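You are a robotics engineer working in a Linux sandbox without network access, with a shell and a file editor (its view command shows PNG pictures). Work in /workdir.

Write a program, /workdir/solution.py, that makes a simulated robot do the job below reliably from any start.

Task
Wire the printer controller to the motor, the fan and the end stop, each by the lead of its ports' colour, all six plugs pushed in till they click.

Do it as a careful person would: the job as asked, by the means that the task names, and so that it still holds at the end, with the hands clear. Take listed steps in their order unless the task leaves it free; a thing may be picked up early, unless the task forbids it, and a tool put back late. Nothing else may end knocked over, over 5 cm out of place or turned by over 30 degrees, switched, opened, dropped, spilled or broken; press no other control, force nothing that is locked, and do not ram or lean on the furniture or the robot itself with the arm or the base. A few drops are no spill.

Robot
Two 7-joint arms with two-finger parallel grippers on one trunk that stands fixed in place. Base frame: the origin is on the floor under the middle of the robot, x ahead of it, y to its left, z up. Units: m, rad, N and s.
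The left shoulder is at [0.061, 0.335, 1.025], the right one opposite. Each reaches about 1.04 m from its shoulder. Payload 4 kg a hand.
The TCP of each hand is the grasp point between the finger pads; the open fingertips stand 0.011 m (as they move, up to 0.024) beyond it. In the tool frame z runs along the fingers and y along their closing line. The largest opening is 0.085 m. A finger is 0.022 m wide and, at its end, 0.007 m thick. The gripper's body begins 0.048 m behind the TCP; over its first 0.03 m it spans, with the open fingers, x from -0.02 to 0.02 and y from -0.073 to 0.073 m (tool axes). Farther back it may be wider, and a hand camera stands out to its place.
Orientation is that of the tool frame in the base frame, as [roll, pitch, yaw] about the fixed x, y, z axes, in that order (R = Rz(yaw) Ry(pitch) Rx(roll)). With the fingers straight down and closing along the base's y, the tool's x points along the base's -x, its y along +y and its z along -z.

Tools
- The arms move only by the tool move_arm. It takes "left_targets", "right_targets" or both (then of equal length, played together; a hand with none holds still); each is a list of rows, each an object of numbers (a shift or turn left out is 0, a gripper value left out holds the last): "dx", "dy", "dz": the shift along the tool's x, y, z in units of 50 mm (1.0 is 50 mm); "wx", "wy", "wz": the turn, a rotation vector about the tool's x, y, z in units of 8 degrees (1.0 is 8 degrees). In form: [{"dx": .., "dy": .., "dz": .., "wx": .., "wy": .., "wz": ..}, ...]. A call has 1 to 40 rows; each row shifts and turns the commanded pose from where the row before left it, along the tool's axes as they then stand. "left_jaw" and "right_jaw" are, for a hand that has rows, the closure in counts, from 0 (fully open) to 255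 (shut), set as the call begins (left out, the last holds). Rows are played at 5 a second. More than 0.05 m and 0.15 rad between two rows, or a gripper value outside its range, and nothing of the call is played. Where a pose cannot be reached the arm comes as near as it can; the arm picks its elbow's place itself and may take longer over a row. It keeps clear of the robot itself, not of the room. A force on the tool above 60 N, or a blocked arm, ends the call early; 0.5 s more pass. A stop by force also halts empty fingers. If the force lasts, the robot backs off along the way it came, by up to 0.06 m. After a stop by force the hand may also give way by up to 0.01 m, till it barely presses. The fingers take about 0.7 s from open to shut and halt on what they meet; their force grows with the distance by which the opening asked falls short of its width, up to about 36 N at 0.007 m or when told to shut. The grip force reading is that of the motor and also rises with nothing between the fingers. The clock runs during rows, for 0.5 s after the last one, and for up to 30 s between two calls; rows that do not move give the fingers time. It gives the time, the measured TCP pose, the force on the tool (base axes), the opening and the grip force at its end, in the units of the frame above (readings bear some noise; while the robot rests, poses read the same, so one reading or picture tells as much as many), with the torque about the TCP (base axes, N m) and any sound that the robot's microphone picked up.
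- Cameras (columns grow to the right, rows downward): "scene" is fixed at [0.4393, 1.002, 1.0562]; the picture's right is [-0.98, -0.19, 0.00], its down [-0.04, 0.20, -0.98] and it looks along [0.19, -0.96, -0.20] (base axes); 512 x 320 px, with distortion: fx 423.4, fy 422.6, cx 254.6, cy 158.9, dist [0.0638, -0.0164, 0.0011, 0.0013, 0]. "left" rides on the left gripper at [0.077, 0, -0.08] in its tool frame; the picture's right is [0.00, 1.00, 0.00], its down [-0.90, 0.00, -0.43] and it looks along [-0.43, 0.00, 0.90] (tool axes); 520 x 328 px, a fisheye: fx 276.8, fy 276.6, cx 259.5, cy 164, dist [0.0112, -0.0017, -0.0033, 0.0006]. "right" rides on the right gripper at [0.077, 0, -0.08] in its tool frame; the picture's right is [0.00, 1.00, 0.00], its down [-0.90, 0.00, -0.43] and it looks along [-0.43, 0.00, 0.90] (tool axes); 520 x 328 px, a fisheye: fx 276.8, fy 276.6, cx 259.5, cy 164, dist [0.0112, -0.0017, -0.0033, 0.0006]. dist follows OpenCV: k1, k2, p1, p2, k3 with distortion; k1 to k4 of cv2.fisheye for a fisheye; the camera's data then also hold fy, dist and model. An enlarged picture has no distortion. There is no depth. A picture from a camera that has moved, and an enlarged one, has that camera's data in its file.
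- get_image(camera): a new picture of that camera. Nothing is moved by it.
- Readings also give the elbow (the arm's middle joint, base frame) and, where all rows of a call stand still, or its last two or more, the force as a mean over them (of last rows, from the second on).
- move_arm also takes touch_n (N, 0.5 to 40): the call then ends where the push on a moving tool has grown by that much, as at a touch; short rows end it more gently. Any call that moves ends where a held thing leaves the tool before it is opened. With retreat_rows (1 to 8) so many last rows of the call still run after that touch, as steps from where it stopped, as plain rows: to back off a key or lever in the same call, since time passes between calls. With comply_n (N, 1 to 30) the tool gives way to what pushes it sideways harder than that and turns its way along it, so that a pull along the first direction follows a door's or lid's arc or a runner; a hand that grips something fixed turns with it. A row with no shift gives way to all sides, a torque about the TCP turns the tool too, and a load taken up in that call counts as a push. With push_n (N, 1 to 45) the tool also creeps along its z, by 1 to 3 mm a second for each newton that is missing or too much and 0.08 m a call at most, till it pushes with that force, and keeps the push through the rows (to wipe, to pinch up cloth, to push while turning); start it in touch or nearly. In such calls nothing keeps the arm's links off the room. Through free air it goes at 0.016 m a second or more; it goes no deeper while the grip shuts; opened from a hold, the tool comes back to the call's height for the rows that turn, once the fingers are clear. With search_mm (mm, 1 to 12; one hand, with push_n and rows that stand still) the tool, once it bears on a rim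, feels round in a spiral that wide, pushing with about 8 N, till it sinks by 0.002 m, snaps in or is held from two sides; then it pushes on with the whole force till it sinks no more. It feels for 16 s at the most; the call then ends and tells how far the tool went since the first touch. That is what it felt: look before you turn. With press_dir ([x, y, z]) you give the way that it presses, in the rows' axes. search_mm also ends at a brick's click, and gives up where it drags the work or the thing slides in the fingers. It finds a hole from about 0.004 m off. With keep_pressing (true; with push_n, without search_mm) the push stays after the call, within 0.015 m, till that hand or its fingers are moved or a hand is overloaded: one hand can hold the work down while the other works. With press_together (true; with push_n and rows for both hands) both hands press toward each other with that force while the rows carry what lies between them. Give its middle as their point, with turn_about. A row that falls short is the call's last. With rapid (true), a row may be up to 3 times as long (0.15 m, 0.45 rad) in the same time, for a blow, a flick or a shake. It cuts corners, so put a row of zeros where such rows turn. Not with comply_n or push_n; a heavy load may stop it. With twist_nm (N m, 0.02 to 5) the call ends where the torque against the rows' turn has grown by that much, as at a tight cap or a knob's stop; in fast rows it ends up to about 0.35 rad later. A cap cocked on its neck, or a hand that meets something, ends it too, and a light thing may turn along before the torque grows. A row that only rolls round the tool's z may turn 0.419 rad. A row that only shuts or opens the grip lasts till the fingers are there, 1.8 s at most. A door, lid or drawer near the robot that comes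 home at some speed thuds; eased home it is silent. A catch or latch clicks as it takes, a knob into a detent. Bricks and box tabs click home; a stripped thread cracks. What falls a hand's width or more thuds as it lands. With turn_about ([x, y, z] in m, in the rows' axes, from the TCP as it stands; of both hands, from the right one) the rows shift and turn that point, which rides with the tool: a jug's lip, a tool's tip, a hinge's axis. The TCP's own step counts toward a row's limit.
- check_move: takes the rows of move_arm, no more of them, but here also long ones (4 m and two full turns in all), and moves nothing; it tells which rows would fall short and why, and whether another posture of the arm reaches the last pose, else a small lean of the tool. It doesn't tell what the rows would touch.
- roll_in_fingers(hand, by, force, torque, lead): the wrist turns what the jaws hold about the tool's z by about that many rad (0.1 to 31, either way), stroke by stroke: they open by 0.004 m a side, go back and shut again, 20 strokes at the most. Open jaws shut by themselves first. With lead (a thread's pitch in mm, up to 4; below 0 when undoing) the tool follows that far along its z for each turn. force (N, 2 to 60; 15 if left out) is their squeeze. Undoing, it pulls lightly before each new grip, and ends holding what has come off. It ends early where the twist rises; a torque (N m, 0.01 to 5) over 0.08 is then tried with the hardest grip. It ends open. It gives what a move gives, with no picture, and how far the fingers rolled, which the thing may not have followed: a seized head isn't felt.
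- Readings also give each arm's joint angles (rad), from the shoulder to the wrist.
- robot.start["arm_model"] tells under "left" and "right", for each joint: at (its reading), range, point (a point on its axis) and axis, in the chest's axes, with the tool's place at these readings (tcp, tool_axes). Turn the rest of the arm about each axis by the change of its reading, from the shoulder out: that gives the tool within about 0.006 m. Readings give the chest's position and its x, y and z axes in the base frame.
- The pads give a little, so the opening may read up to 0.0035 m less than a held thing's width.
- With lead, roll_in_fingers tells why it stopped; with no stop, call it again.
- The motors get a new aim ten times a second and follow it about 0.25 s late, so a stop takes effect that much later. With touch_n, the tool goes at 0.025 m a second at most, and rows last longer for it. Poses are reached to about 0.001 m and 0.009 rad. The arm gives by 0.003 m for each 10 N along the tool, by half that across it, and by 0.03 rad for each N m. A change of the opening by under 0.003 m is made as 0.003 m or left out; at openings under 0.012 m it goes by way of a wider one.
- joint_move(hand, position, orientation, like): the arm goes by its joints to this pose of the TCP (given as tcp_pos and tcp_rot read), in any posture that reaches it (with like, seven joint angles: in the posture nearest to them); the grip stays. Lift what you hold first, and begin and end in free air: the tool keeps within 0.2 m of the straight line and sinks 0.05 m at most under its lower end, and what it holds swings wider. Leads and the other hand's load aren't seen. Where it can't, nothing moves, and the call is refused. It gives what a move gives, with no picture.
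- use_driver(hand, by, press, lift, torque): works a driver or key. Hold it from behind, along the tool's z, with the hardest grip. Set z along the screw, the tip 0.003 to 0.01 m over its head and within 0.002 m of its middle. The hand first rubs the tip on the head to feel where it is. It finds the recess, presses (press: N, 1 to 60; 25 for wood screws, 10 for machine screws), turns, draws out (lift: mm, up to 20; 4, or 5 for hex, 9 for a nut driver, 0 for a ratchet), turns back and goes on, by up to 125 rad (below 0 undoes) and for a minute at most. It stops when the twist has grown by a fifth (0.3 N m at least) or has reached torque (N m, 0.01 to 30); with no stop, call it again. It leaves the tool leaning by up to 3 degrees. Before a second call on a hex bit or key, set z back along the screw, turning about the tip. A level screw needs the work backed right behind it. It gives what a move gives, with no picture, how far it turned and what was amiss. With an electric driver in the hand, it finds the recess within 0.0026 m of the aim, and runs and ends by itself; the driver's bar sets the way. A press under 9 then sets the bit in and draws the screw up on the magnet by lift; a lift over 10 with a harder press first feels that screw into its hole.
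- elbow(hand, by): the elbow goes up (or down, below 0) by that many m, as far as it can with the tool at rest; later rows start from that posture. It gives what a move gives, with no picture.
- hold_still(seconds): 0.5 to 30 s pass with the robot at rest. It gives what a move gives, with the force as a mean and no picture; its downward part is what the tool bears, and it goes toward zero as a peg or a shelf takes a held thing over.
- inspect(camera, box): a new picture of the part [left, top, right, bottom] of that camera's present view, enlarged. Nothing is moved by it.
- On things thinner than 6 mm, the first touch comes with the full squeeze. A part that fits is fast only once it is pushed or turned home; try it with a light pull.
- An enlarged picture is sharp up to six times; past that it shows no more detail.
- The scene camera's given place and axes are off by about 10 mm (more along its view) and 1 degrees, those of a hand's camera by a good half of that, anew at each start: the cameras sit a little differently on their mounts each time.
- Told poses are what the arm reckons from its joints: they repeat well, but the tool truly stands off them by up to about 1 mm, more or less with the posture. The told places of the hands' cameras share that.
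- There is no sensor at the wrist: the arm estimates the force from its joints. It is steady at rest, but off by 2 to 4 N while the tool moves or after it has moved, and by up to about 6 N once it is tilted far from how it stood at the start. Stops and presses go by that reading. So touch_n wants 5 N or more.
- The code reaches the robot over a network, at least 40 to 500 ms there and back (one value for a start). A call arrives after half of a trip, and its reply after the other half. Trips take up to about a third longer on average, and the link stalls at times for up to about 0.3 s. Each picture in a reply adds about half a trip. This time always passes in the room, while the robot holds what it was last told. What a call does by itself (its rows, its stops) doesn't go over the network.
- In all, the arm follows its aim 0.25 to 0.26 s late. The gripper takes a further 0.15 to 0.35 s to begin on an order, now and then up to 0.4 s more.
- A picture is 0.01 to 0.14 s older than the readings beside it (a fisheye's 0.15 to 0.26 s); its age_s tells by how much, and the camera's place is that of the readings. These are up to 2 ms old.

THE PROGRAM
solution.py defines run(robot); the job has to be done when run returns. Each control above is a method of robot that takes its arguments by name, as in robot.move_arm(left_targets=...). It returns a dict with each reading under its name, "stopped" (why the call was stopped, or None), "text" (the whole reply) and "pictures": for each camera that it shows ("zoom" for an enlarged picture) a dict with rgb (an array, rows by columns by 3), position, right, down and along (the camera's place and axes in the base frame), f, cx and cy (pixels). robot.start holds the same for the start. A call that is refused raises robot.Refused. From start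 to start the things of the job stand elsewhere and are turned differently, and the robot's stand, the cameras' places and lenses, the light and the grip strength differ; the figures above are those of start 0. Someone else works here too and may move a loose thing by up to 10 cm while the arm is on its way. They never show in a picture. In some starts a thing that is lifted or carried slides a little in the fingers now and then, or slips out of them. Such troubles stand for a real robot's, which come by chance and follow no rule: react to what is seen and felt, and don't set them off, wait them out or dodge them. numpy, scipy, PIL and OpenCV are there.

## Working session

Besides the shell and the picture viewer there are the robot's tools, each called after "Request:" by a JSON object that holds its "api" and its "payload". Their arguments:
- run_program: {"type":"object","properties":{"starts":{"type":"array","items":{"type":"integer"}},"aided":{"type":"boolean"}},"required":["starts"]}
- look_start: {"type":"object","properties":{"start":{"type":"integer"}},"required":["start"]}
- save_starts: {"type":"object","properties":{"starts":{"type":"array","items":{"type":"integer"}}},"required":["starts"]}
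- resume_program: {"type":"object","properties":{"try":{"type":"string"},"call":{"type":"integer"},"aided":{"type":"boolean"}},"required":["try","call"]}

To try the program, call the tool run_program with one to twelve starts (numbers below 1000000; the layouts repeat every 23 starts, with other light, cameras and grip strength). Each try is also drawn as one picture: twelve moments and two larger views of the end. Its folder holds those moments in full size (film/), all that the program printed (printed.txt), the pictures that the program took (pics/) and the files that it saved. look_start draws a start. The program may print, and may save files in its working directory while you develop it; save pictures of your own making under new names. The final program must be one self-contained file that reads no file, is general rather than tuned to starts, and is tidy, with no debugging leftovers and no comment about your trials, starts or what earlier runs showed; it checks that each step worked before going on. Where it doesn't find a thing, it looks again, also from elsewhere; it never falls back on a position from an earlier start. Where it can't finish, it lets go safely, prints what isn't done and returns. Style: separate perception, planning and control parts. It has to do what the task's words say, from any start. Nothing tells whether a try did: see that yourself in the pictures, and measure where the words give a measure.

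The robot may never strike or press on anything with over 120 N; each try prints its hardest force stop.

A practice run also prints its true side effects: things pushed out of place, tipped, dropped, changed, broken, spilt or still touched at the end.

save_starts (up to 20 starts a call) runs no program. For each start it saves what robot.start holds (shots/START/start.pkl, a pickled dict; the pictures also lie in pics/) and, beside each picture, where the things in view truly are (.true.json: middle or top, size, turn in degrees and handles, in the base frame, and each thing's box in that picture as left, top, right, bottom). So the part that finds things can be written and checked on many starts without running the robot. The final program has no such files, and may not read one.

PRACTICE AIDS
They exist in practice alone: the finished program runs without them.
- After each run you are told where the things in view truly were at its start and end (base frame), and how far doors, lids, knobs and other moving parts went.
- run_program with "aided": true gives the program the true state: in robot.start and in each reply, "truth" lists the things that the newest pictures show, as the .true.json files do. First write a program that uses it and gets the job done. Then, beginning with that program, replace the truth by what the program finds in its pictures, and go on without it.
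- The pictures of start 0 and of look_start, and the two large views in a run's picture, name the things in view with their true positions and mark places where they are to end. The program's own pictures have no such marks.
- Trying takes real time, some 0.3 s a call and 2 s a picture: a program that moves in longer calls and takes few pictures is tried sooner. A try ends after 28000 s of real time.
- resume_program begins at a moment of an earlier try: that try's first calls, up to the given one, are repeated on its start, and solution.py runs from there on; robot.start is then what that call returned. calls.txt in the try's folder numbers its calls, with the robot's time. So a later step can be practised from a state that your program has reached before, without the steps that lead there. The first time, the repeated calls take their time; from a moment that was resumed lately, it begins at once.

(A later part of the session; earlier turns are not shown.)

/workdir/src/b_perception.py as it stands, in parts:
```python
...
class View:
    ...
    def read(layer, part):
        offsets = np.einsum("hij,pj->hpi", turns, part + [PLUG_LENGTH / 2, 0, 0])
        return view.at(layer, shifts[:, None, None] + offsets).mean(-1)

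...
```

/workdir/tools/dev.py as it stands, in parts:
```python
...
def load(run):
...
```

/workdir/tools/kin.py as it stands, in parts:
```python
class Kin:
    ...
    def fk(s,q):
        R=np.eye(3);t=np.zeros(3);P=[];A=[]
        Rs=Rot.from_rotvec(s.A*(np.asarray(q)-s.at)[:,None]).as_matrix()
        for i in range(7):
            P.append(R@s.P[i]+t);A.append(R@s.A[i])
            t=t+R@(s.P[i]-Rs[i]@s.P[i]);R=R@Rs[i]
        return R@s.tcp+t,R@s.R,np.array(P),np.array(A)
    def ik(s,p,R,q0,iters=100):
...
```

```bash
cd /workdir && cat > tools/t11.py <<'E'
import pickle,os,numpy as np
from scipy.spatial.transform import Rotation as Rot
exec(open('tools/kin.py').read())
np.set_printoptions(precision=2,suppress=True,linewidth=220)
Rd=np.diag([-1.,1,-1])
for n in (0,5,6,16,401,458,504,522,524,526,536,565,568):
    s=pickle.load(open(f'shots/{n}/start.pkl','rb')); k=Kin(s); q0=np.array(s['left_joint angles'])
    out=[]
    for p,like in (([0.42,0.15,1.1],[1.4,0.6,1.6,1.5,-0.6,1.7,-3.0]),([0.42,0.39,1.1],[0.6,0.2,1.0,1.6,-0.1,1.5,-2.8]),([0.44,0.32,1.1],[1.0,0.35,1.4,1.5,-0.35,1.5,-2.8])):
        q1,e=k.ik(np.array(p),Rd,like)
        a=k.fk(q0)[0]; b=np.array(p); dev=0; low=0; ex=9
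        for t in np.linspace(0,1,40):
            x,_,P,_=k.fk(q0+t*(q1-q0)); u=np.clip((x-a)@(b-a)/((b-a)@(b-a)),0,1); dev=max(dev,np.linalg.norm(x-a-u*(b-a))); low=max(low,min(a[2],b[2])-x[2]); ex=min(ex,P[3][0])
        out.append(f'dev {dev:.2f} low {low:.2f} ex {ex:.2f}')
    print(n,q0,' | '.join(out))
print(q1)
E
python3 tools/t11.py; for r in 022_start458 016_start5 022_start35 018_start39; do head -5 runs/$r*/out.txt | cut -c1-200; done
```

```text
0 [ 0.18  0.37  0.78  1.49 -0.26  1.4  -2.53] dev 0.03 low 0.00 ex 0.11 | dev 0.01 low 0.00 ex 0.12 | dev 0.01 low 0.00 ex 0.14
5 [-2.16 -0.34 -1.57  1.56 -0.34  1.58 -2.55] dev 0.08 low 0.03 ex 0.04 | dev 0.07 low 0.00 ex 0.02 | dev 0.07 low 0.01 ex 0.03
6 [ 0.04  0.59  0.83  1.28 -0.43  1.45 -2.39] dev 0.05 low 0.00 ex 0.11 | dev 0.02 low 0.00 ex 0.12 | dev 0.02 low 0.00 ex 0.14
16 [-0.23  0.21 -0.37  1.47  0.08  1.47  2.99] dev 0.06 low 0.05 ex 0.11 | dev 0.01 low 0.01 ex 0.12 | dev 0.03 low 0.03 ex 0.14
401 [ 1.88 -0.5   1.39  1.61  0.49  1.62  2.66] dev 0.06 low 0.00 ex 0.07 | dev 0.05 low 0.00 ex 0.05 | dev 0.05 low 0.00 ex 0.07
458 [-2.19 -0.53 -1.33  1.6  -0.51  1.66 -2.29] dev 0.12 low 0.02 ex 0.02 | dev 0.11 low 0.00 ex -0.00 | dev 0.11 low 0.00 ex 0.01
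504 [-2.27 -0.8  -1.2   1.62 -0.75  1.8  -2.14] dev 0.21 low 0.00 ex -0.02 | dev 0.17 low 0.00 ex -0.04 | dev 0.19 low 0.00 ex -0.03
522 [-2.23 -0.87 -1.27  1.59 -0.84  1.78 -2.27] dev 0.24 low 0.00 ex -0.03 | dev 0.19 low 0.00 ex -0.05 | dev 0.20 low 0.00 ex -0.04
524 [-0.52  0.27 -0.79  1.46  0.2   1.49  2.87] dev 0.07 low 0.07 ex 0.11 | dev 0.02 low 0.02 ex 0.12 | dev 0.05 low 0.05 ex 0.14
526 [-0.14  0.55  0.67  1.33 -0.33  1.38 -2.34] dev 0.06 low 0.00 ex 0.11 | dev 0.02 low 0.00 ex 0.12 | dev 0.03 low 0.00 ex 0.14
536 [-1.01  0.58 -1.61  1.61  0.58  1.57  2.52] dev 0.13 low 0.11 ex 0.11 | dev 0.07 low 0.06 ex 0.12 | dev 0.09 low 0.09 ex 0.14
565 [-2.21 -0.57 -1.32  1.69 -0.55  1.6  -2.23] dev 0.13 low 0.00 ex 0.01 | dev 0.12 low 0.00 ex -0.01 | dev 0.13 low 0.00 ex 0.00
568 [ 1.06  0.42  1.54  1.59 -0.42  1.54 -2.65] dev 0.01 low 0.00 ex 0.11 | dev 0.01 low 0.00 ex 0.12 | dev 0.00 low 0.00 ex 0.14
[ 1.02  0.33  1.39  1.54 -0.33  1.54 -2.77]
 #1 t4 move 0  <[ 390.1  378.8 1101.6] [-180.     0.1  179.9]> F [1.6, -0.1, -0.4] o 85.2 q [-2.2, -0.5, -1.3, 1.6, -0.5, 1.7, -2.3] e [0.18, 0.15, 1.39]
 #2 t6 move 10  <[ 420.1  149.9 1099.8] [-180.     0.1  179.9]> F [0.4, 0.3, -0.3] o 85.2 q [-1.9, -0.8, -1.3, 1.4, -0.8, 1.9, -2.8] e [0.14, 0.04, 1.32]
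 #3 t11 move 18  <[ 707.9  261.8 1405. ] [ 92.3  68.5 113.6]> F [0.4, 0.2, -3.0] o 85.2 q [-1.9, -0.9, -1.1, 1.4, -1.3, 0.5, -2.5] e [0.17, 0.01, 1.27]
 #4 t21 join 0 {'hand': 'left'} <[ 707.7  261.6 1404.6] [ 92.8  68.5 114.1]> F [1.5, -0.2, -0.9] o 85.2 q [-1.9, -0.9, -1.2, 1.4, 2.0, -0.4, 0.6] e [0.16, 0.02, 1.29]
 #5 t25 move 18  <[ 421.1  150.4 1099.5] [179.9   0.5 179.8]> F [1.4, 0.4, -0.4] o 85.2 q [-1.9, -0.7, -1.3, 1.4, 2.4, -1.8, 0.3] e [0.13, 0.05, 1.33]
 #1 t4 move 0  <[ 396.3  372.1 1110.6] [-180.     0.1  179.9]> F [0.3, 0.9, 0.4] o 85.3 q [-2.2, -0.3, -1.6, 1.6, -0.3, 1.6, -2.6] e [0.13, 0.2, 1.42]
 #2 t6 move 10  <[ 420.5  149.4 1100.2] [-180.     0.1  179.9]> F [1.7, 2.2, 1.8] o 85.3 q [-1.8, -0.6, -1.5, 1.4, -0.6, 1.7, -2.9] e [0.11, 0.09, 1.37]
 #3 t10 move 17  <[ 719.2  208.2 1359.9] [129.9  75.6 140.4]> F [-1.9, -1.2, 4.2] o 85.3 q [-1.9, -0.8, -1.3, 1.4, -1.2, 0.5, -2.6] e [0.14, 0.04, 1.32]
 #4 t20 join 0 {'hand': 'left'} <[ 718.7  208.2 1359.9] [129.7  75.7 140.2]> F [-0.1, -2.8, 4.0] o 85.3 q [-1.9, -0.8, -1.3, 1.4, 1.9, -0.5, 0.6] e [0.14, 0.04, 1.32]
 #5 t24 move 17  <[ 420.1  149.7 1100.1] [-179.8    0.1  180. ]> F [1.4, 1.9, 0.9] o 85.3 q [-1.8, -0.7, -1.4, 1.4, 2.4, -1.8, 0.3] e [0.12, 0.06, 1.34]
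==> runs/022_start35/out.txt <==
 #1 t3 move 0  <[ 418.8  466.8 1110.6] [ 180.    0. -180.]> F [-1.5, -1.3, 0.0] o 85.1 q [0.2, 0.2, 0.7, 1.5, -0.1, 1.5, -2.6] e [0.14, 0.32, 1.44]
 #2 t7 move 13  <[ 420.1  150.1 1098.9] [ 179.9    0.  -180. ]> F [-0.6, 0.3, 0.3] o 85.1 q [1.4, 0.5, 1.5, 1.5, -0.5, 1.6, -3.1] e [0.11, 0.13, 1.39]
 #3 t11 move 16  <[ 719.3  168.9 1332.7] [166.8  75.  170.1]> F [1.1, -2.1, -0.7] o 85.1 q [1.4, 0.7, 1.8, 1.5, -1.2, 0.5, -2.6] e [0.13, 0.06, 1.34]
 #4 t22 join 0 {'hand': 'left'} <[ 719.1  169.6 1333.6] [166.4  74.9 169.8]> F [0.2, -2.1, -1.3] o 85.1 q [1.4, 0.7, 1.8, 1.5, 2.0, -0.6, 0.5] e [0.13, 0.06, 1.34]
 #5 t26 move 16  <[ 420.3  149.7 1097.3] [180.    0.3 180. ]> F [2.6, -1.8, 1.4] o 85.1 q [1.4, 0.6, 1.7, 1.5, 2.5, -1.7, 0.2] e [0.12, 0.08, 1.36]

==> runs/022_start353/out.txt <==
 #1 t4 move 0  <[ 443.8  442.9 1093.4] [ 180.    0. -180.]> F [-0.4, 0.5, 0.0] o 85.1 q [0.5, 0.3, 1.1, 1.5, -0.3, 1.5, -2.5] e [0.18, 0.27, 1.42]
 #2 t7 move 12  <[ 419.9  149.2 1100.3] [ 180.    0. -180.]> F [-0.3, 2.5, -1.0] o 85.1 q [1.4, 0.5, 1.5, 1.5, -0.5, 1.6, -3.1] e [0.11, 0.13, 1.39]
 #3 t11 move 16  <[ 719.5  168.6 1335.6] [166.8  75.6 169.8]> F [-2.9, -2.1, 0.5] o 85.1 q [1.4, 0.7, 1.8, 1.5, -1.2, 0.5, -2.6] e [0.12, 0.06, 1.35]
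 #4 t21 join 0 {'hand': 'left'} <[ 720.   168.6 1335.8] [166.5  75.5 169.7]> F [-3.8, -1.0, 1.7] o 85.1 q [1.4, 0.7, 1.8, 1.5, 2.0, -0.5, 0.5] e [0.13, 0.06, 1.34]
 #5 t25 move 16  <[ 419.5  150.  1099.2] [180.    0.1 179.8]> F [-1.3, 2.8, 0.1] o 85.1 q [1.4, 0.6, 1.7, 1.5, 2.5, -1.7, 0.2] e [0.12, 0.08, 1.36]
 #1 t4 move 0  <[ 479.   404.6 1044.9] [180.   0. 180.]> F [-0.6, 0.2, 0.1] o 85.3 q [0.3, 0.3, 0.6, 1.5, -0.2, 1.4, -2.8] e [0.19, 0.3, 1.42]
 #2 t7 move 11  <[ 420.5  149.7 1099.9] [180.   0. 180.]> F [-0.1, 0.4, -0.2] o 85.3 q [1.4, 0.5, 1.5, 1.5, -0.5, 1.6, -3.1] e [0.11, 0.13, 1.39]
 #3 t11 move 16  <[ 719.1  168.3 1334.1] [166.   75.5 169.3]> F [-1.6, 1.6, -0.8] o 85.3 q [1.4, 0.7, 1.8, 1.5, -1.2, 0.5, -2.6] e [0.12, 0.06, 1.34]
 #4 t21 join 0 {'hand': 'left'} <[ 719.4  168.4 1333.7] [166.8  75.5 169.9]> F [-2.0, 0.4, 0.8] o 85.3 q [1.4, 0.7, 1.8, 1.5, 2.0, -0.5, 0.5] e [0.13, 0.06, 1.34]
 #5 t24 move 16  <[ 419.6  150.1 1100.4] [ 179.8    0.  -179.8]> F [-0.2, 0.4, 0.1] o 85.3 q [1.4, 0.6, 1.7, 1.5, 2.5, -1.7, 0.2] e [0.12, 0.08, 1.36]
```

```bash
cd /workdir && grep -c "stopped on its way" runs/0{17,18,20,22}*/printed.txt | grep -v ':0'; grep -h -o -E "stopped in row [0-9]+ of [0-9]+.*|stopped in row.*" runs/02[02]*/out.txt | sed -E 's/[0-9]+(\.[0-9]+)?/N/g' | cut -c1-150 | sort | uniq -c | sort -rn | head -20; cat runs/022_start42/printed.txt; grep -n -B7 -A3 -E "6[69] N" runs/022_start42/out.txt | sed -E 's/ q \[[^]]*\]( e \[[^]]*\])?//; s/ +/ /g' | cut -c1-300
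```

```text
runs/022_start401/printed.txt:26
     74 stopped in row N (left hand): the force on the tool changed by as much as was asked; the commanded pose now lies on the row's line, as far along as th
     26 stopped in row N (left hand): the arm was blocked (upper arm on something outside); the commanded pose is now the measured one
     12 stopped in row N (left hand): the arm was blocked (hand on something outside); the commanded pose is now the measured one
      6 stopped in row N (left hand): the arm was blocked; the commanded pose is now the measured one
      2 stopped in row N (left hand): the force on the tool passed its limit at N N (the readings are from after the stop); the commanded pose is now the meas
      1 stopped in row N (left hand): the held thing left the tool; the commanded pose is now the measured one
Done: all six plugs clicked and are seen to be home.
148- > press_on( end stop/yellow )
149- #81 t183 move 8 {'push_n': 29, 'press_dir': [-0.98, 0.0, 0.18]} <[826.8 329.5 787.6] [-145.8 7.9 -85.6]> F [-5.8, -28.2, -0.6] o 18.7
150- < press_on True
151- < push_home True
152- > let_go( )
153- > release( 0.0287 )
154- #82 t186 move 6 {'left_jaw': 169} <[829.5 334.9 789.4] [-145.5 7.4 -85.3]> F [2.0, -22.3, -0.4] o 28.9
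155: #83 t187 move 7 <[826. 334.8 790.8] [-144.4 7. -86. ]> F [-1.3, -0.7, -1.4] o 29.2 stops so far: 1, the hardest at 66 N stopped in row 5 (left hand): the force on the tool passed its limit at 66 N (the readings are from after the stop); the commanded pose is now the measured one
156- > check_ports( [] )
157- > undone( )
158- < undone [controller/blue, controller/red, controller/yellow, motor/blue, fan/red]
159- > survey( )
160: #84 t190 move 14 {'left_jaw': 0} <[ 732. 222.2 1018.6] [-173.3 -0.9 -90.1]> F [-0.5, 1.1, 0.0] o 85.3 stops so far: 1, the hardest at 66 N
161- #85 inspect [118, 9, 414, 211]
162- = find_plugs() -> [] 0.1s
163- = find_plugs() -> [Plug(red <[624.24 339.02 745.61] [ 0. 0. 105.]> s=1.00), Plug(red <[722.79 362.31 745.61] [ 0. 0. 105.]> s=1.00), Plug(red <[738.42 328.17 745.61] [ 0. 0. -55.]> s=0.66)] 0.1s
164- = find_plugs() -> [Plug(yellow <[689.7 318.38 745.61] [ 0. 0. 105.]> s=1.00), Plug(yellow <[716.77 198.19 745.61] [ 0. 0. 150.]> s=0.76)] 0.1s
165: #86 t194 move 11 {'left_jaw': 0} <[ 525.8 219.1 1021.1] [-179.9 0.4 -90.4]> F [1.7, 0.7, -0.7] o 85.3 stops so far: 1, the hardest at 66 N
166- #87 inspect [109, 7, 408, 201]
167- = find_plugs() -> [Plug(blue <[388.23 298.75 745.61] [ 0. 0. 110.]> s=1.00), Plug(blue <[487.7 322.33 745.61] [ 0. 0. 105.]> s=1.00)] 0.1s
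168- = find_plugs() -> [Plug(red <[626.67 338.23 745.61] [ 0. 0. 100.]> s=1.00), Plug(red <[722.28 359.31 745.61] [ 0. 0. 105.]> s=0.98), Plug(red <[640.86 302.38 745.61] [ 0. 0. -55.]> s=0.64)] 0.1s
169- = find_plugs() -> [Plug(yellow <[690.63 319.59 745.61] [ 0. 0. 100.]> s=1.00), Plug(yellow <[702.16 284.28 745.61] [ 0. 0. -65.]> s=0.64), Plug(yellow <[710.83 197.34 745.61] [ 0. 0. 155.]> s=0.75)] 0.1s
170- < survey [Plug(blue <[388.23 298.75 745.61] [ 0. 0. 110.]> s=1.00), Plug(blue <[487.7 322.33 745.61] [ 0. 0. 105.]> s=1.00), Plug(red <[624.24 339.02 745.61] [ 0. 0. 105.]> s=1.00), Plug(red <[722.79 362.31 745.61] [ 0. 0. 105.]> s=1.00), Plug(yellow <[689.7 318.38 745.61] [ 0. 0. 105.]> s=1.00
171- = next_plug() -> Plug(red <[722.79 362.31 745.61] [ 0. 0. 105.]> s=1.00) 2.4s
172- > look_closely( Plug(red <[722.79 362.31 745.61] [ 0. 0. 105.]> s=1.00) )
173: #88 t200 move 13 {'left_jaw': 0} <[723. 292.9 880.5] [-179.8 29.9 -90. ]> F [-1.6, 2.3, 0.7] o 85.3 stops so far: 1, the hardest at 66 N
174- #89 inspect [189, 53, 311, 169]
175: #90 t203 move 13 {'left_jaw': 0} <[629.6 377. 879.3] [-145. -4.1 -92.7]> F [0.1, 0.9, -2.6] o 85.3 stops so far: 1, the hardest at 66 N
176- #91 inspect [197, 44, 301, 160]
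177: #92 t206 move 11 {'left_jaw': 0} <[723.6 377.4 910. ] [-180. -5.1 -90.4]> F [-0.6, 2.8, -1.6] o 85.3 stops so far: 1, the hardest at 66 N
178- #93 inspect [199, 45, 311, 168]
179- = find_plugs() -> [Plug(red <[721.29 360.31 745.61] [ 0. 0. 105.]> s=1.00)] 0.1s
180- = locate_loose() -> Plug(red <[722.83 362.43 745.61] [ 0. -0. 102.7]> s=0.94) 0.2s
--
183- > tug( Plug(red <[722.83 362.43 745.61] [ 0. -0. 102.7]> s=0.94) )
184- #94 inspect [117, 0, 366, 147]
185- = cable_grip() -> Grip(Style(back 0.0 lean 12 roll 0 gap 5.0 h 0) cost 0.33 stretch 0.694 <[733.47 316.4 765.88] [180. 12. -76.5]>) 0.3s
186- = cable_grip() -> Grip(Style(back 0.0 lean 12 roll 0 gap 5.0 h 0) cost 0.32 stretch 0.696 <[735.02 314.51 765.88] [180. 12. -76.1]>) 0.4s
187- = cable_grip() -> Grip(Style(back 0.0 lean 0 roll 0 gap 5.0 h 0) cost 0.29 stretch 0.680 <[737.66 305.42 764.11] [180. 0. -77.3]>) 0.3s
188- = free_spot() -> <[788.54 308.05 745.61] [ 0. 0. 69.9]> 0.4s
189- > lower_onto( Grip(Style(back 0.0 lean 12 roll 0 gap 5.0 h 0) cost 0.33 stretch 0.694 <[733.47 316.4 765.88] [180. 12. -76.5]>) )
190: #95 t215 move 11 {'left_jaw': 201} <[735.3 308.4 804.7] [-179.9 11.9 -76.4]> F [-0.9, 0.6, 0.8] o 17.7 stops so far: 1, the hardest at 66 N
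191: #96 t218 move 10 {'touch_n': 8} <[734.3 312.4 783.7] [-179.9 11.9 -76.4]> F [-1.5, 1.2, 1.5] o 17.7 stops so far: 1, the hardest at 66 N
192: #97 t220 move 5 {'touch_n': 8} <[734.1 314. 777.2] [179.7 12.1 -76.5]> F [-1.3, 0.8, 0.8] o 17.7 stops so far: 1, the hardest at 66 N
193: #98 t221 move 6 {'touch_n': 6} <[733.5 316.3 768.7] [-179.9 11.9 -76.8]> F [-1.4, 1.0, 0.5] o 17.7 stops so far: 1, the hardest at 66 N
194: #99 t223 move 4 {'touch_n': 6} <[733.9 316. 766.1] [179.9 12. -76.5]> F [-2.7, 0.7, 5.9] o 17.7 stops so far: 1, the hardest at 66 N
195: #100 t225 move 6 {'left_jaw': 255} <[734.5 316.4 766. ] [-179.9 12.3 -76.6]> F [-1.5, 0.9, 6.0] o 3.1 stops so far: 1, the hardest at 66 N
196- = tug_shift() -> [ 70. -50. 0.] 0.0s
197: #101 t228 move 6 {'touch_n': 7} <[771.6 288.7 766.3] [-180. 12. -76.5]> F [-1.2, 1.4, 0.7] o 3.1 left hand out of reach, approached as far as the arm can: row 3 (row 3: joint 4 at its end (1 is at the shoulder); short by 0.009 m and 0.0 rad) stops so far: 1, the hardest at 66 N
198- > let_go( )
199- > release( 0.0131 )
200: #102 t230 move 6 {'left_jaw': 215} <[771.7 288.9 766.3] [-180. 12. -76.5]> F [-1.3, 1.4, 0.9] o 13.3 stops so far: 1, the hardest at 66 N
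201: #103 t231 move 6 <[771.6 282.6 795.8] [-179.5 11.8 -76.5]> F [-0.8, 1.7, -0.8] o 13.3 left hand out of reach, approached as far as the arm can: row 4 (row 4: joint 4 at its end (1 is at the shoulder); short by 0.011 m and 0.0 rad) stops so far: 1, the hardest at 66 N
202- > check_ports( [] )
203- > undone( )
204- < undone [controller/blue, controller/red, controller/yellow, motor/blue, fan/red]
205- > survey( )
206: #104 t234 move 12 {'left_jaw': 0} <[ 731.6 222.6 1019.4] [-173. -0.8 -90. ]> F [0.4, 0.6, -0.1] o 84.7 stops so far: 1, the hardest at 66 N
207- #105 inspect [119, 9, 415, 210]
208- = find_plugs() -> [] 0.1s
209- = find_plugs() -> [Plug(red <[761.17 336.43 745.61] [ 0. 0. 100.]> s=1.00), Plug(red <[624.24 341.02 745.61] [ 0. 0. 105.]> s=1.00)] 0.1s
210- = find_plugs() -> [Plug(yellow <[688.28 318.59 745.61] [ 0. 0. 110.]> s=1.00), Plug(yellow <[708.08 289.82 745.61] [ 0. 0. -50.]> s=0.69)] 0.1s
211: #106 t238 move 11 {'left_jaw': 0} <[ 526. 218.8 1021.9] [-180. 0. -90.1]> F [1.7, 2.3, 0.2] o 84.7 stops so far: 1, the hardest at 66 N
212- #107 inspect [110, 9, 407, 202]
213- = find_plugs() -> [Plug(blue <[390.65 297.54 745.61] [ 0. 0. 105.]> s=1.00), Plug(blue <[487.7 320.83 745.61] [ 0. 0. 105.]> s=1.00)] 0.1s
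214- = find_plugs() -> [Plug(red <[763.62 337.06 745.61] [ 0. 0. 95.]> s=0.95), Plug(red <[626.67 339.73 745.61] [ 0. 0. 100.]> s=1.00), Plug(red <[770.2 303.13 745.61] [ 0. 0. -65.]> s=0.67)] 0.1s
215- = find_plugs() -> [Plug(yellow <[690.69 316.38 745.61] [ 0. 0. 105.]> s=1.00), Plug(yellow <[689.75 286.91 745.61] [ 0. 0. -110.]> s=0.60), Plug(yellow <[722.44 189.93 745.61] [ 0. 0. 160.]> s=0.77)] 0.1s
216- < survey [Plug(blue <[390.65 297.54 745.61] [ 0. 0. 105.]> s=1.00), Plug(blue <[487.7 320.83 745.61] [ 0. 0. 105.]> s=1.00), Plug(red <[761.17 336.43 745.61] [ 0. 0. 100.]> s=1.00), Plug(red <[624.24 341.02 745.61] [ 0. 0. 105.]> s=1.00), Plug(yellow <[688.28 318.59 745.61] [ 0. 0. 110.]> s=1.0
217- = next_plug() -> Plug(blue <[390.65 297.54 745.61] [ 0. 0. 105.]> s=1.00) 0.7s
218- > look_closely( Plug(blue <[390.65 297.54 745.61] [ 0. 0. 105.]> s=1.00) )
219: #108 t242 move 11 {'left_jaw': 0} <[391.2 228.1 880.9] [179.9 29.9 -90.2]> F [-0.8, 1.8, 1.5] o 84.7 stops so far: 1, the hardest at 66 N
220- #109 inspect [189, 52, 311, 169]
221: #110 t245 move 13 {'left_jaw': 0} <[467.8 316.7 869.6] [148.1 -4.6 -87.5]> F [-0.1, 2.0, -1.1] o 84.7 stops so far: 1, the hardest at 66 N
222- #111 inspect [204, 40, 321, 177]
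223: #112 t248 move 10 {'left_jaw': 0} <[392.1 316. 890. ] [179.7 -4.9 -89.9]> F [0.4, 2.1, -0.7] o 84.7 stops so far: 1, the hardest at 66 N
224- #113 inspect [193, 38, 316, 173]
225- = find_plugs() -> [Plug(blue <[389.15 298.54 745.61] [ 0. 0. 105.]> s=1.00)] 0.2s
226- = locate_loose() -> Plug(blue <[390.35 299.23 745.61] [ -0. -0. 104.]> s=0.90) 0.2s
227- < look_closely Plug(blue <[390.35 299.23 745.61] [ -0. -0. 104.]> s=0.90)
228- = plug_grip() -> Grip(Style(back 16.5 lean 12 roll 0 gap 5.0 h 1) cost 0.00 stretch 0.372 <[395.45 278.84 766.88] [-180. 12. -76.]>) 0.2s
229- > pick( Plug(blue <[390.35 299.23 745.61] [ -0. -0. 104.]> s=0.90) Grip(Style(back 16.5 lean 12 roll 0 gap 5.0 h 1) cost 0.00 stretch 0.372 <[395.45 278.84 766.88] [-180. 12. -76.]>) )
230- > lower_onto( Grip(Style(back 16.5 lean 12 roll 0 gap 5.0 h 1) cost 0.00 stretch 0.372 <[395.45 278.84 766.88] [-180. 12. -76.]>) )
231: #114 t252 move 8 {'left_jaw': 170} <[397.4 270.6 806. ] [179.9 11.7 -76.1]> F [-1.7, 1.5, 1.9] o 27.9 stops so far: 1, the hardest at 66 N
232: #115 t254 move 10 {'touch_n': 8} <[396.3 274.8 784.7] [-179.8 12.1 -76.1]> F [-1.3, 1.1, 1.4] o 27.9 stops so far: 1, the hardest at 66 N
233: #116 t256 move 5 {'touch_n': 8} <[395.9 276. 778.2] [-179.9 12.1 -75.7]> F [-1.0, 1.1, 1.3] o 27.9 stops so far: 1, the hardest at 66 N
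234: #117 t258 move 6 {'touch_n': 6} <[395.1 279.7 767.1] [-179.9 12.1 -76.2]> F [-1.1, 0.7, 0.6] o 27.9 stops so far: 1, the hardest at 66 N
235- > close_on( Plug(blue <[390.35 299.23 745.61] [ -0. -0. 104.]> s=0.90) Grip(Style(back 16.5 lean 12 roll 0 gap 5.0 h 1) cost 0.00 stretch 0.372 <[395.45 278.84 766.88] [-180. 12. -76.]>) )
236: #118 t260 move 6 {'left_jaw': 255} <[395.1 279.6 767.2] [-179.9 12.1 -76.2]> F [-1.1, 0.8, 0.6] o 18.0 stops so far: 1, the hardest at 66 N
237- > look_in_hand( [3, 1, 0.0200, 0.0200, 0.0200, 0.0200] )
238- #119 inspect [221, 183, 309, 271]
239- < look_in_hand Plug(blue <[-15.99 -0.89 25.5 ] [-180. -12.1 -180. ]> s=1.00)
240- > lift( )
241: #120 t263 move 5 {'touch_n': 9} <[400.4 259.8 810. ] [-179.9 12.1 -76.2]> F [-0.7, 1.9, -1.0] o 18.0 stops so far: 1, the hardest at 66 N
242- > holds_well( motor/blue )
243- < holds_well True
244- > holds_well( motor/blue )
245- < holds_well True
246- > insert( motor/blue )
247: #121 t269 move 8 {'touch_n': 10} <[460.4 272.2 795.6] [179.7 11.9 -90.2]> F [-0.6, 2.3, 2.3] o 18.0 stops so far: 1, the hardest at 66 N
248- > check_hold( motor/blue )
249- > look_in_hand( [3, 1, 3, 0.3000, 8, 0.3000] )
250- #122 inspect [219, 184, 307, 272]
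251- < look_in_hand Plug(blue <[-16.03 -0.76 25.75] [-179.9 -12.4 -179.9]> s=1.00)
252- > push_home( motor/blue feel=False)
253: #123 t271 move 5 {'touch_n': 12} <[460.1 300.3 795.3] [-179.7 12.3 -90.1]> F [0.6, -0.8, -0.2] o 18.0 stops so far: 1, the hardest at 66 N
254: #124 t273 move 5 {'touch_n': 8} <[460.9 307.3 796. ] [179.9 12. -89.9]> F [0.0, -1.1, -0.1] o 18.0 stops so far: 1, the hardest at 66 N
255: #125 t274 move 4 {'touch_n': 8} <[460.1 312.1 795.9] [179.9 12. -89.8]> F [-0.1, -0.7, 0.2] o 18.0 stops so far: 1, the hardest at 66 N
256: #126 t276 move 4 {'touch_n': 8} <[460.4 316.2 795.8] [179.9 12. -90.3]> F [-1.2, -0.7, 0.1] o 18.0 stops so far: 1, the hardest at 66 N
257: #127 t280 move 21 {'touch_n': 21} <[460.2 327.7 796. ] [179.9 11.2 -90.8]> F [-0.7, -17.6, 0.5] o 18.0 heard: snap stops so far: 1, the hardest at 66 N
258- > press_on( motor/blue )
259: #128 t283 move 8 {'push_n': 29, 'press_dir': [-0.98, 0.01, 0.19]} <[460.3 328. 796.2] [180. 10.5 -90.7]> F [-1.1, -29.0, 1.3] o 18.0 stops so far: 1, the hardest at 66 N
260- < press_on True
261- < push_home True
262- > let_go( )
263- > release( 0.0280 )
264: #129 t285 move 6 {'left_jaw': 171} <[460.4 328.7 796.4] [179.9 10.5 -90.7]> F [-1.3, 0.1, 0.1] o 27.5 stops so far: 1, the hardest at 66 N
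265: #130 t287 move 6 <[459.9 336.5 835.2] [-179.8 12.4 -90.2]> F [-0.7, 1.8, 0.4] o 27.5 stops so far: 1, the hardest at 66 N
266- > check_ports( [] )
267- > undone( )
268- < undone [controller/blue, controller/red, controller/yellow, fan/red]
269- > survey( )
270: #131 t290 move 11 {'left_jaw': 0} <[ 527. 218.6 1022. ] [-180. 0.2 -90.2]> F [-1.7, 1.1, 0.4] o 85.3 stops so far: 1, the hardest at 66 N
271- #132 inspect [110, 9, 408, 202]
272- = find_plugs() -> [Plug(blue <[484.74 319.71 745.61] [ 0. 0. 125.]> s=1.00)] 0.1s
273- = find_plugs() -> [Plug(red <[763.62 337.06 745.61] [ 0. 0. 95.]> s=0.96), Plug(red <[625.74 339.52 745.61] [ 0. 0. 105.]> s=1.00), Plug(red <[771.7 300.13 745.61] [ 0. 0. -65.]> s=0.67)] 0.1s
274- = find_plugs() -> [Plug(yellow <[690.69 319.38 745.61] [ 0. 0. 105.]> s=1.00), Plug(yellow <[722.44 189.93 745.61] [ 0. 0. 160.]> s=0.76)] 0.1s
275- < survey [Plug(blue <[484.74 319.71 745.61] [ 0. 0. 125.]> s=1.00), Plug(red <[625.74 339.52 745.61] [ 0. 0. 105.]> s=1.00), Plug(red <[763.62 337.06 745.61] [ 0. 0. 95.]> s=0.96), Plug(yellow <[690.69 319.38 745.61] [ 0. 0. 105.]> s=1.00)]
276- = next_plug() -> Plug(blue <[484.74 319.71 745.61] [ 0. 0. 125.]> s=1.00) 0.5s
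277- > look_closely( Plug(blue <[484.74 319.71 745.61] [ 0. 0. 125.]> s=1.00) )
278: #133 t293 move 10 {'left_jaw': 0} <[487.9 251.2 880.4] [-179.9 29.7 -89.9]> F [-0.7, 0.9, 0.0] o 85.3 stops so far: 1, the hardest at 66 N
279- #134 inspect [179, 49, 320, 174]
280: #135 t297 move 12 {'left_jaw': 0} <[547.8 340.9 878.1] [155.6 -5. -88.2]> F [-2.1, 0.6, -0.3] o 85.3 stops so far: 1, the hardest at 66 N
281- #136 inspect [188, 32, 328, 180]
282: #137 t299 move 9 {'left_jaw': 0} <[488.9 340.1 889.8] [-179.9 -4.9 -90.3]> F [-0.4, 1.5, 0.7] o 85.3 stops so far: 1, the hardest at 66 N
283- #138 inspect [180, 32, 326, 179]
284- = find_plugs() -> [Plug(blue <[484.55 322.23 745.61] [ 0. 0. 120.]> s=1.00)] 0.1s
285- = locate_loose() -> Plug(blue <[485.49 321.96 745.61] [ -0. -0. 121.5]> s=0.88) 1.4s
286- < look_closely Plug(blue <[485.49 321.96 745.61] [ -0. -0. 121.5]> s=0.88)
287- = plug_grip() -> Grip(Style(back 16.5 lean 12 roll 0 gap 5.0 h 1) cost 0.00 stretch 0.479 <[496.48 304.04 766.88] [-180. 12. -58.5]>) 0.1s
288- > pick( Plug(blue <[485.49 321.96 745.61] [ -0. -0. 121.5]> s=0.88) Grip(Style(back 16.5 lean 12 roll 0 gap 5.0 h 1) cost 0.00 stretch 0.479 <[496.48 304.04 766.88] [-180. 12. -58.5]>) )
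289- > lower_onto( Grip(Style(back 16.5 lean 12 roll 0 gap 5.0 h 1) cost 0.00 stretch 0.479 <[496.48 304.04 766.88] [-180. 12. -58.5]>) )
< truncated lines 150-210 >
... {'touch_n': 8} <[630.7 317.5 779. ] [179.9 12. -75.9]> F [-0.3, 1.4, 1.5] o 23.1 stops so far: 1, the hardest at 66 N
351: #167 t362 move 7 {'touch_n': 6} <[630.4 320.2 766.3] [179.9 12. -75.9]> F [-0.5, 1.6, 2.2] o 23.1 stops so far: 1, the hardest at 66 N
352- > close_on( Plug(red <[624.88 340.04 745.61] [ 0. -0. 104.1]> s=0.91) Grip(Style(back 16.5 lean 12 roll 0 gap 5.0 h 1) cost 0.00 stretch 0.592 <[629.98 319.65 766.88] [180. 12. -75.9]>) )
353: #168 t365 move 6 {'left_jaw': 255} <[630.5 320.1 766.4] [180. 12. -75.9]> F [-0.3, 1.5, 2.2] o 12.9 stops so far: 1, the hardest at 66 N
354- > look_in_hand( [3, 1, 0.0200, 0.0200, 0.0200, 0.0200] )
355- #169 inspect [221, 185, 309, 273]
356- < look_in_hand Plug(red <[-16.61 -0.7 24.77] [-180. -12. -180.]> s=1.00)
357- > lift( )
358: #170 t368 move 5 {'touch_n': 9} <[635. 300.3 809.8] [180. 12. -75.8]> F [-0.5, 1.9, -1.8] o 12.9 stops so far: 1, the hardest at 66 N
359- > holds_well( controller/red )
360- < holds_well True
361- > holds_well( controller/red )
362- < holds_well True
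363- > insert( controller/red )
364: #171 t373 move 8 {'touch_n': 10} <[620.4 272.7 794.4] [179.9 12. -90.4]> F [-0.9, 0.8, 1.3] o 12.9 stops so far: 1, the hardest at 66 N
365- > check_hold( controller/red )
366- > look_in_hand( [3, 1, 3, 0.3000, 8, 0.3000] )
367- #172 inspect [219, 186, 307, 274]
368- < look_in_hand Plug(red <[-16.18 -0.82 24.82] [180. -12.6 180. ]> s=1.00)
369- > push_home( controller/red feel=False)
370: #173 t375 move 5 {'touch_n': 12} <[620.4 301.3 795.3] [179.9 12. -90. ]> F [-1.8, -0.5, -0.9] o 12.9 stops so far: 1, the hardest at 66 N
371: #174 t377 move 5 {'touch_n': 8} <[620.6 307. 795.1] [179.9 12. -90. ]> F [-2.4, 0.3, -1.6] o 12.9 stops so far: 1, the hardest at 66 N
372: #175 t378 move 4 {'touch_n': 8} <[619.7 312.7 795. ] [-179.6 11.9 -90.4]> F [-1.6, 1.3, -1.4] o 12.9 stops so far: 1, the hardest at 66 N
373: #176 t379 move 4 {'touch_n': 8} <[620.4 317.2 794. ] [179.9 12. -90. ]> F [-1.3, 0.0, -1.6] o 12.9 stops so far: 1, the hardest at 66 N
374: #177 t384 move 20 {'touch_n': 21} <[620.2 324.3 795.5] [179.8 10.7 -90.8]> F [-3.0, -17.8, -0.2] o 12.9 stops so far: 1, the hardest at 66 N
375- > press_on( controller/red )
376: #178 t386 move 8 {'push_n': 29, 'press_dir': [-0.98, 0.01, 0.19]} <[620.6 328.3 795.8] [179.7 10.2 -90.9]> F [-4.9, -28.9, 1.4] o 13.3 heard: snap stops so far: 1, the hardest at 66 N
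377- < press_on True
378- < push_home True
379- > let_go( )
380- > release( 0.0233 )
381: #179 t389 move 6 {'left_jaw': 185} <[620.9 329.1 794.9] [179.7 10.1 -90.8]> F [-1.0, 1.6, -0.2] o 23.5 stops so far: 1, the hardest at 66 N
382: #180 t390 move 6 <[620.9 344.4 834.8] [179.9 11.9 -90.3]> F [-2.0, 1.0, -1.0] o 23.5 stops so far: 1, the hardest at 66 N
383- > check_ports( [] )
384- > undone( )
385- < undone [controller/yellow, fan/red]
386- > survey( )
387: #181 t394 move 13 {'left_jaw': 0} <[ 525.7 217.5 1021.9] [180. 0.4 -90.1]> F [0.6, 2.7, -0.4] o 85.3 stops so far: 1, the hardest at 66 N
388- #182 inspect [109, 9, 407, 201]
389- = find_plugs() -> [Plug(red <[764.54 339.06 745.61] [ 0. 0. 85.]> s=0.99), Plug(red <[766.9 299.98 745.61] [ 0. 0. -75.]> s=0.68)] 0.2s
390- = find_plugs() -> [Plug(yellow <[690.69 317.88 745.61] [ 0. 0. 105.]> s=1.00), Plug(yellow <[702.82 288.24 745.61] [ 0. 0. -55.]> s=0.60), Plug(yellow <[715.27 198.18 745.61] [ 0. 0. 150.]> s=0.76)] 0.1s
391- < survey [Plug(red <[764.54 339.06 745.61] [ 0. 0. 85.]> s=0.99), Plug(yellow <[690.69 317.88 745.61] [ 0. 0. 105.]> s=1.00)]
392- = next_plug() -> Plug(red <[764.54 339.06 745.61] [ 0. 0. 85.]> s=0.99) 0.4s
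393- > look_closely( Plug(red <[764.54 339.06 745.61] [ 0. 0. 85.]> s=0.99) )
394: #183 t398 move 13 {'left_jaw': 0} <[749.9 269.1 879.7] [-174. 29.8 -87. ]> F [-1.0, 0.6, 1.1] o 85.3 stops so far: 1, the hardest at 66 N
395- #184 inspect [207, 57, 317, 169]
396: #185 t402 move 12 {'left_jaw': 0} <[667.1 354.7 879.2] [-145. -4.2 -93.1]> F [0.2, 1.1, -3.6] o 85.3 stops so far: 1, the hardest at 66 N
397- #186 inspect [207, 53, 298, 167]
398: #187 t404 elbo 0 {'hand': 'left', 'by': -0.12038701508088234} <[667.3 354.4 878.5] [-145. -4.1 -93.1]> F [-1.0, 1.7, -2.8] o 85.3 stops so far: 1, the hardest at 66 N
399: #188 t407 move 10 {'left_jaw': 0} <[755.6 353.8 910.2] [-177.9 -5. -90. ]> F [-0.1, 1.3, 0.5] o 85.3 stops so far: 1, the hardest at 66 N
400- #189 inspect [213, 51, 309, 162]
401- = find_plugs() -> [Plug(red <[762.09 337.6 745.61] [ 0. 0. 90.]> s=1.00)] 0.1s
402- = locate_loose() -> Plug(red <[763.31 340.58 745.61] [ 0. -0. 89.3]> s=0.99) 0.2s
403- < look_closely Plug(red <[763.31 340.58 745.61] [ 0. -0. 89.3]> s=0.99)
404- = plug_grip() -> Grip(Style(back 16.5 lean 12 roll 0 gap 5.0 h 1) cost 0.00 stretch 0.708 <[763.07 319.56 766.88] [180. 12. -90.7]>) 0.2s
405- > pick( Plug(red <[763.31 340.58 745.61] [ 0. -0. 89.3]> s=0.99) Grip(Style(back 16.5 lean 12 roll 0 gap 5.0 h 1) cost 0.00 stretch 0.708 <[763.07 319.56 766.88] [180. 12. -90.7]>) )
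406- > lower_onto( Grip(Style(back 16.5 lean 12 roll 0 gap 5.0 h 1) cost 0.00 stretch 0.708 <[763.07 319.56 766.88] [180. 12. -90.7]>) )
407: #190 t410 move 7 {'left_jaw': 186} <[763.3 311.1 805.8] [180. 11.9 -91.1]> F [-1.0, 0.5, -0.9] o 22.8 stops so far: 1, the hardest at 66 N
408: #191 t412 move 10 {'touch_n': 8} <[762.8 315.4 784.5] [179.9 11.9 -90.5]> F [-0.6, 1.2, 0.9] o 22.8 stops so far: 1, the hardest at 66 N
409: #192 t414 move 5 {'touch_n': 8} <[763.1 316.9 778.6] [179.9 11.9 -90.5]> F [-0.3, 1.5, 2.3] o 22.8 stops so far: 1, the hardest at 66 N
410: #193 t416 move 7 {'touch_n': 6} <[763.7 319.5 767.2] [179.9 12.4 -91. ]> F [-1.3, 1.0, 0.7] o 22.8 stops so far: 1, the hardest at 66 N
411- > close_on( Plug(red <[763.31 340.58 745.61] [ 0. -0. 89.3]> s=0.99) Grip(Style(back 16.5 lean 12 roll 0 gap 5.0 h 1) cost 0.00 stretch 0.708 <[763.07 319.56 766.88] [180. 12. -90.7]>) )
412: #194 t418 move 6 {'left_jaw': 255} <[763.7 319.5 767.3] [179.9 12.4 -91. ]> F [-1.3, 1.0, 0.7] o 13.3 stops so far: 1, the hardest at 66 N
413- > look_in_hand( [3, 1, 0.0200, 0.0200, 0.0200, 0.0200] )
414- #195 inspect [221, 184, 309, 272]
415- < look_in_hand Plug(red <[-16.14 -0.34 25.74] [180. -12.4 180. ]> s=0.96)
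416- > lift( )
417: #196 t421 move 5 {'touch_n': 9} <[763.1 298.8 810.2] [179.9 12.4 -91. ]> F [-1.9, 0.9, -1.0] o 13.3 stops so far: 1, the hardest at 66 N
418- > holds_well( fan/red )
419- < holds_well True
420- > holds_well( fan/red )
421- < holds_well True
422- > insert( fan/red )
423: #197 t426 move 6 {'touch_n': 10} <[759.8 271.6 795.7] [-179.5 12.4 -89.7]> F [-1.0, 0.7, 1.4] o 13.3 stops so far: 1, the hardest at 66 N
424- > check_hold( fan/red )
425- > look_in_hand( [3, 1, 3, 0.3000, 8, 0.3000] )
426- #198 inspect [220, 184, 308, 272]
427- < look_in_hand Plug(red <[-16.77 -0.53 26.18] [180. -13.1 180. ]> s=1.00)
428- > push_home( fan/red feel=False)
429: #199 t429 move 5 {'touch_n': 12} <[761.1 301.4 795.1] [179.6 12.2 -90.4]> F [-0.9, 0.8, -0.8] o 13.3 stops so far: 1, the hardest at 66 N
430: #200 t430 move 4 {'touch_n': 8} <[759.9 306.3 796.4] [-179.9 12.2 -90.3]> F [-0.1, 0.0, -0.8] o 13.3 stops so far: 1, the hardest at 66 N
431: #201 t431 move 4 {'touch_n': 8} <[760.3 311.1 794.8] [-179.8 12.7 -90.2]> F [-0.5, 0.9, -0.5] o 13.3 stops so far: 1, the hardest at 66 N
432: #202 t433 move 4 {'touch_n': 8} <[759.9 316.7 796. ] [-179.9 12.2 -90.2]> F [-0.3, 0.0, -0.6] o 12.9 stops so far: 1, the hardest at 66 N
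433: #203 t437 move 20 {'touch_n': 21} <[760.2 327. 796.1] [179.7 11.5 -90.5]> F [-1.0, -10.3, 1.6] o 12.9 heard: snap stops so far: 1, the hardest at 66 N
434- > press_on( fan/red )
435: #204 t439 move 8 {'push_n': 29, 'press_dir': [-0.98, 0.01, 0.2]} <[760.1 327.5 796.8] [179.7 10.1 -91.2]> F [-3.3, -28.2, 1.9] o 13.3 stops so far: 1, the hardest at 66 N
436- < press_on True
437- < push_home True
438- > let_go( )
439- > release( 0.0233 )
440: #205 t442 move 6 {'left_jaw': 185} <[760.4 328.2 796.9] [179.7 9.9 -91.1]> F [-1.6, -0.2, 0.4] o 23.5 stops so far: 1, the hardest at 66 N
441: #206 t444 move 6 <[760. 347.2 834.8] [179.5 12.3 -90. ]> F [-1.9, -0.9, -1.2] o 23.5 stops so far: 1, the hardest at 66 N
442- > check_ports( [] )
443- > undone( )
444- < undone [controller/yellow]
445- > survey( )
446: #207 t447 move 12 {'left_jaw': 0} <[ 731.1 222.7 1019.6] [-173. -0.8 -90.3]> F [-0.4, 2.5, -1.6] o 85.3 stops so far: 1, the hardest at 66 N
447- #208 inspect [119, 8, 414, 210]
448- = find_plugs() -> [Plug(yellow <[685.39 315.23 745.61] [ 0. 0. 115.]> s=1.00)] 0.1s
449- < survey [Plug(yellow <[685.39 315.23 745.61] [ 0. 0. 115.]> s=1.00)]
450- = next_plug() -> Plug(yellow <[685.39 315.23 745.61] [ 0. 0. 115.]> s=1.00) 0.2s
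451- > look_closely( Plug(yellow <[685.39 315.23 745.61] [ 0. 0. 115.]> s=1.00) )
452: #209 t450 move 10 {'left_jaw': 0} <[687.6 246.6 880.2] [-179.7 30. -89.8]> F [-0.5, 0.3, 0.4] o 85.3 stops so far: 1, the hardest at 66 N
453- #210 inspect [183, 49, 317, 171]
454: #211 t453 move 13 {'left_jaw': 0} <[594.5 331.1 879.8] [-145.1 -4.4 -93. ]> F [1.0, 0.0, -2.2] o 85.3 stops so far: 1, the hardest at 66 N
455- #212 inspect [193, 42, 306, 166]
456: #213 t456 move 11 {'left_jaw': 0} <[688.1 334.2 890. ] [-179.8 -4.9 -90.3]> F [-0.7, 0.0, -0.6] o 85.3 stops so far: 1, the hardest at 66 N
457- #214 inspect [186, 34, 322, 177]
458- = find_plugs() -> [Plug(yellow <[684.39 314.73 745.61] [ 0. 0. 115.]> s=1.00)] 0.1s
459- = locate_loose() -> Plug(yellow <[685.52 316.54 745.61] [ -0. -0. 113.3]> s=0.94) 0.1s
460- < look_closely Plug(yellow <[685.52 316.54 745.61] [ -0. -0. 113.3]> s=0.94)
461- = plug_grip() -> Grip(Style(back 16.5 lean 12 roll 0 gap 5.0 h 1) cost 0.00 stretch 0.667 <[693.84 297.24 766.88] [-180. 12. -66.7]>) 0.1s
462- > pick( Plug(yellow <[685.52 316.54 745.61] [ -0. -0. 113.3]> s=0.94) Grip(Style(back 16.5 lean 12 roll 0 gap 5.0 h 1) cost 0.00 stretch 0.667 <[693.84 297.24 766.88] [-180. 12. -66.7]>) )
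463- > lower_onto( Grip(Style(back 16.5 lean 12 roll 0 gap 5.0 h 1) cost 0.00 stretch 0.667 <[693.84 297.24 766.88] [-180. 12. -66.7]>) )
464: #215 t460 move 10 {'left_jaw': 178} <[697. 289.5 805.6] [-179.9 12.1 -66.6]> F [-1.1, 1.3, 0.6] o 25.2 stops so far: 1, the hardest at 66 N
465: #216 t462 move 10 {'touch_n': 8} <[694.9 293.4 784.3] [-179.9 12.1 -66.5]> F [-0.7, 1.4, 1.4] o 25.2 stops so far: 1, the hardest at 66 N
466: #217 t464 move 4 {'touch_n': 8} <[695.2 295.5 778.7] [179.8 11.6 -67.1]> F [-0.9, 0.9, 0.9] o 25.2 stops so far: 1, the hardest at 66 N
467: #218 t466 move 7 {'touch_n': 6} <[693.8 296.7 767.1] [-179.9 12.1 -66.5]> F [-1.5, 1.5, 0.1] o 25.2 stops so far: 1, the hardest at 66 N
468- > close_on( Plug(yellow <[685.52 316.54 745.61] [ -0. -0. 113.3]> s=0.94) Grip(Style(back 16.5 lean 12 roll 0 gap 5.0 h 1) cost 0.00 stretch 0.667 <[693.84 297.24 766.88] [-180. 12. -66.7]>) )
469: #219 t468 move 6 {'left_jaw': 255} <[694. 296.8 767.1] [179.8 12.2 -66.6]> F [-2.4, 0.7, 0.2] o 15.6 stops so far: 1, the hardest at 66 N
470- > look_in_hand( [3, 1, 0.0200, 0.0200, 0.0200, 0.0200] )
471- #220 inspect [221, 185, 309, 273]
472- < look_in_hand Plug(yellow <[-17. -0.67 25.66] [180. -12.2 180. ]> s=0.55)
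473- > lift( )
474: #221 t471 move 5 {'touch_n': 9} <[701.8 278.2 810.6] [179.8 12.2 -66.6]> F [-1.2, 0.8, -0.8] o 15.6 stops so far: 1, the hardest at 66 N
475- > holds_well( controller/yellow )
476- < holds_well True
477- > holds_well( controller/yellow )
478- < holds_well True
479- > insert( controller/yellow )
480: #222 t476 move 10 {'touch_n': 10} <[670.7 271.5 794.4] [-179.8 12.3 -89.9]> F [-1.0, 0.3, 1.6] o 15.6 stops so far: 1, the hardest at 66 N
481- > check_hold( controller/yellow )
482- > look_in_hand( [3, 1, 3, 0.3000, 8, 0.3000] )
483- #223 inspect [219, 186, 307, 274]
484- < look_in_hand Plug(yellow <[-17.28 -0.73 25.55] [180. -15. 180.]> s=1.00)
485- > push_home( controller/yellow feel=False)
486: #224 t478 move 5 {'touch_n': 12} <[670.5 300. 795.1] [179.7 12.3 -90.1]> F [-0.5, -0.8, -0.5] o 15.6 stops so far: 1, the hardest at 66 N
487: #225 t480 move 5 {'touch_n': 8} <[670.2 306.9 795.1] [-179.8 12.3 -90.5]> F [-1.2, -1.0, -0.3] o 15.6 stops so far: 1, the hardest at 66 N
488: #226 t481 move 4 {'touch_n': 8} <[670.4 311.5 795. ] [-179.8 11.8 -90. ]> F [-1.4, 0.0, -0.3] o 15.6 stops so far: 1, the hardest at 66 N
489: #227 t483 move 4 {'touch_n': 8} <[670.9 315.6 795. ] [179.7 12.4 -90.1]> F [-1.7, -0.1, -0.6] o 15.6 stops so far: 1, the hardest at 66 N
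490: #228 t488 move 21 {'touch_n': 21} <[670.4 326.8 795.6] [-179.8 11.5 -90.4]> F [-2.9, -13.6, -0.6] o 15.6 heard: snap stops so far: 1, the hardest at 66 N
491- > press_on( controller/yellow )
492: #229 t490 move 8 {'push_n': 29, 'press_dir': [-0.98, 0.01, 0.2]} <[670.4 327.3 796. ] [-179.8 10.4 -90.9]> F [-3.0, -28.8, 0.1] o 15.6 stops so far: 1, the hardest at 66 N
493- < press_on True
494- < push_home True
495- > let_go( )
496- > release( 0.0256 )
497: #230 t492 move 6 {'left_jaw': 178} <[670.2 327.4 796.3] [-179.8 10.3 -90.8]> F [-0.6, -0.3, -1.0] o 25.2 stops so far: 1, the hardest at 66 N
498: #231 t494 move 6 <[670.4 342.2 835.3] [-179.6 12. -90.1]> F [-0.7, 0.7, 0.0] o 25.2 stops so far: 1, the hardest at 66 N
499- > check_ports( [controller/blue, controller/red, controller/yellow, motor/blue, fan/red, end stop/yellow] )
500: #232 t497 move 7 {'left_jaw': 0} <[618.7 355.4 891.1] [-180. 0.2 -89.9]> F [-0.4, 1.4, 0.2] o 85.3 stops so far: 1, the hardest at 66 N
501- #233 inspect [161, 64, 356, 152]
502- = locate_in_port(V233 controller/blue ) -> Plug(blue <[571.29 348.45 773.68] [ 0.9 0.7 88.8]> s=0.96) 0.2s
503- = locate_in_port(V233 controller/red ) -> Plug(red <[621.08 348.14 773.88] [ 0.1 0.6 89.9]> s=0.97) 0.1s
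504- = locate_in_port(V233 controller/yellow ) -> Plug(yellow <[671.2 348.14 773.76] [-0.8 2.6 90.7]> s=1.00) 0.1s
505: #234 t500 move 10 {'left_jaw': 0} <[459.4 349.1 911.5] [179.7 0.1 -89.9]> F [-0.3, 2.1, -0.6] o 85.3 stops so far: 1, the hardest at 66 N
506- #235 inspect [215, 65, 303, 153]
507- = locate_in_port(V235 motor/blue ) -> Plug(blue <[461.02 347.95 773.82] [ 0. 0.1 89.3]> s=1.00) 0.2s
508: #236 t504 move 14 {'left_jaw': 0} <[753.2 348.2 911.3] [-177.9 -0.3 -90.4]> F [-0.5, 0.1, 1.1] o 85.3 stops so far: 1, the hardest at 66 N
509- #237 inspect [214, 67, 302, 155]
510- = locate_in_port(V237 fan/red ) -> Plug(red <[760.84 347.76 774.21] [ 0.9 1.5 89.2]> s=0.93) 0.1s
511: #238 t506 move 6 {'left_jaw': 0} <[808.1 350.4 908.3] [-169.1 0.2 -90.4]> F [-2.2, 1.7, 0.1] o 85.3 stops so far: 1, the hardest at 66 N
512- #239 inspect [215, 65, 303, 153]
513- = locate_in_port(V239 end stop/yellow ) -> Plug(yellow <[836.13 348.41 774.12] [-0.3 0.4 89.8]> s=1.00) 0.2s
514- > undone( )
515- < undone []
516: #240 t510 move 14 {'left_jaw': 0} <[ 641.1 141.3 1033.3] [-178.7 14.8 -89.8]> F [-0.1, 1.5, -0.4] o 85.3 stops so far: 1, the hardest at 66 N
517- > undone( )
518- < undone []
```

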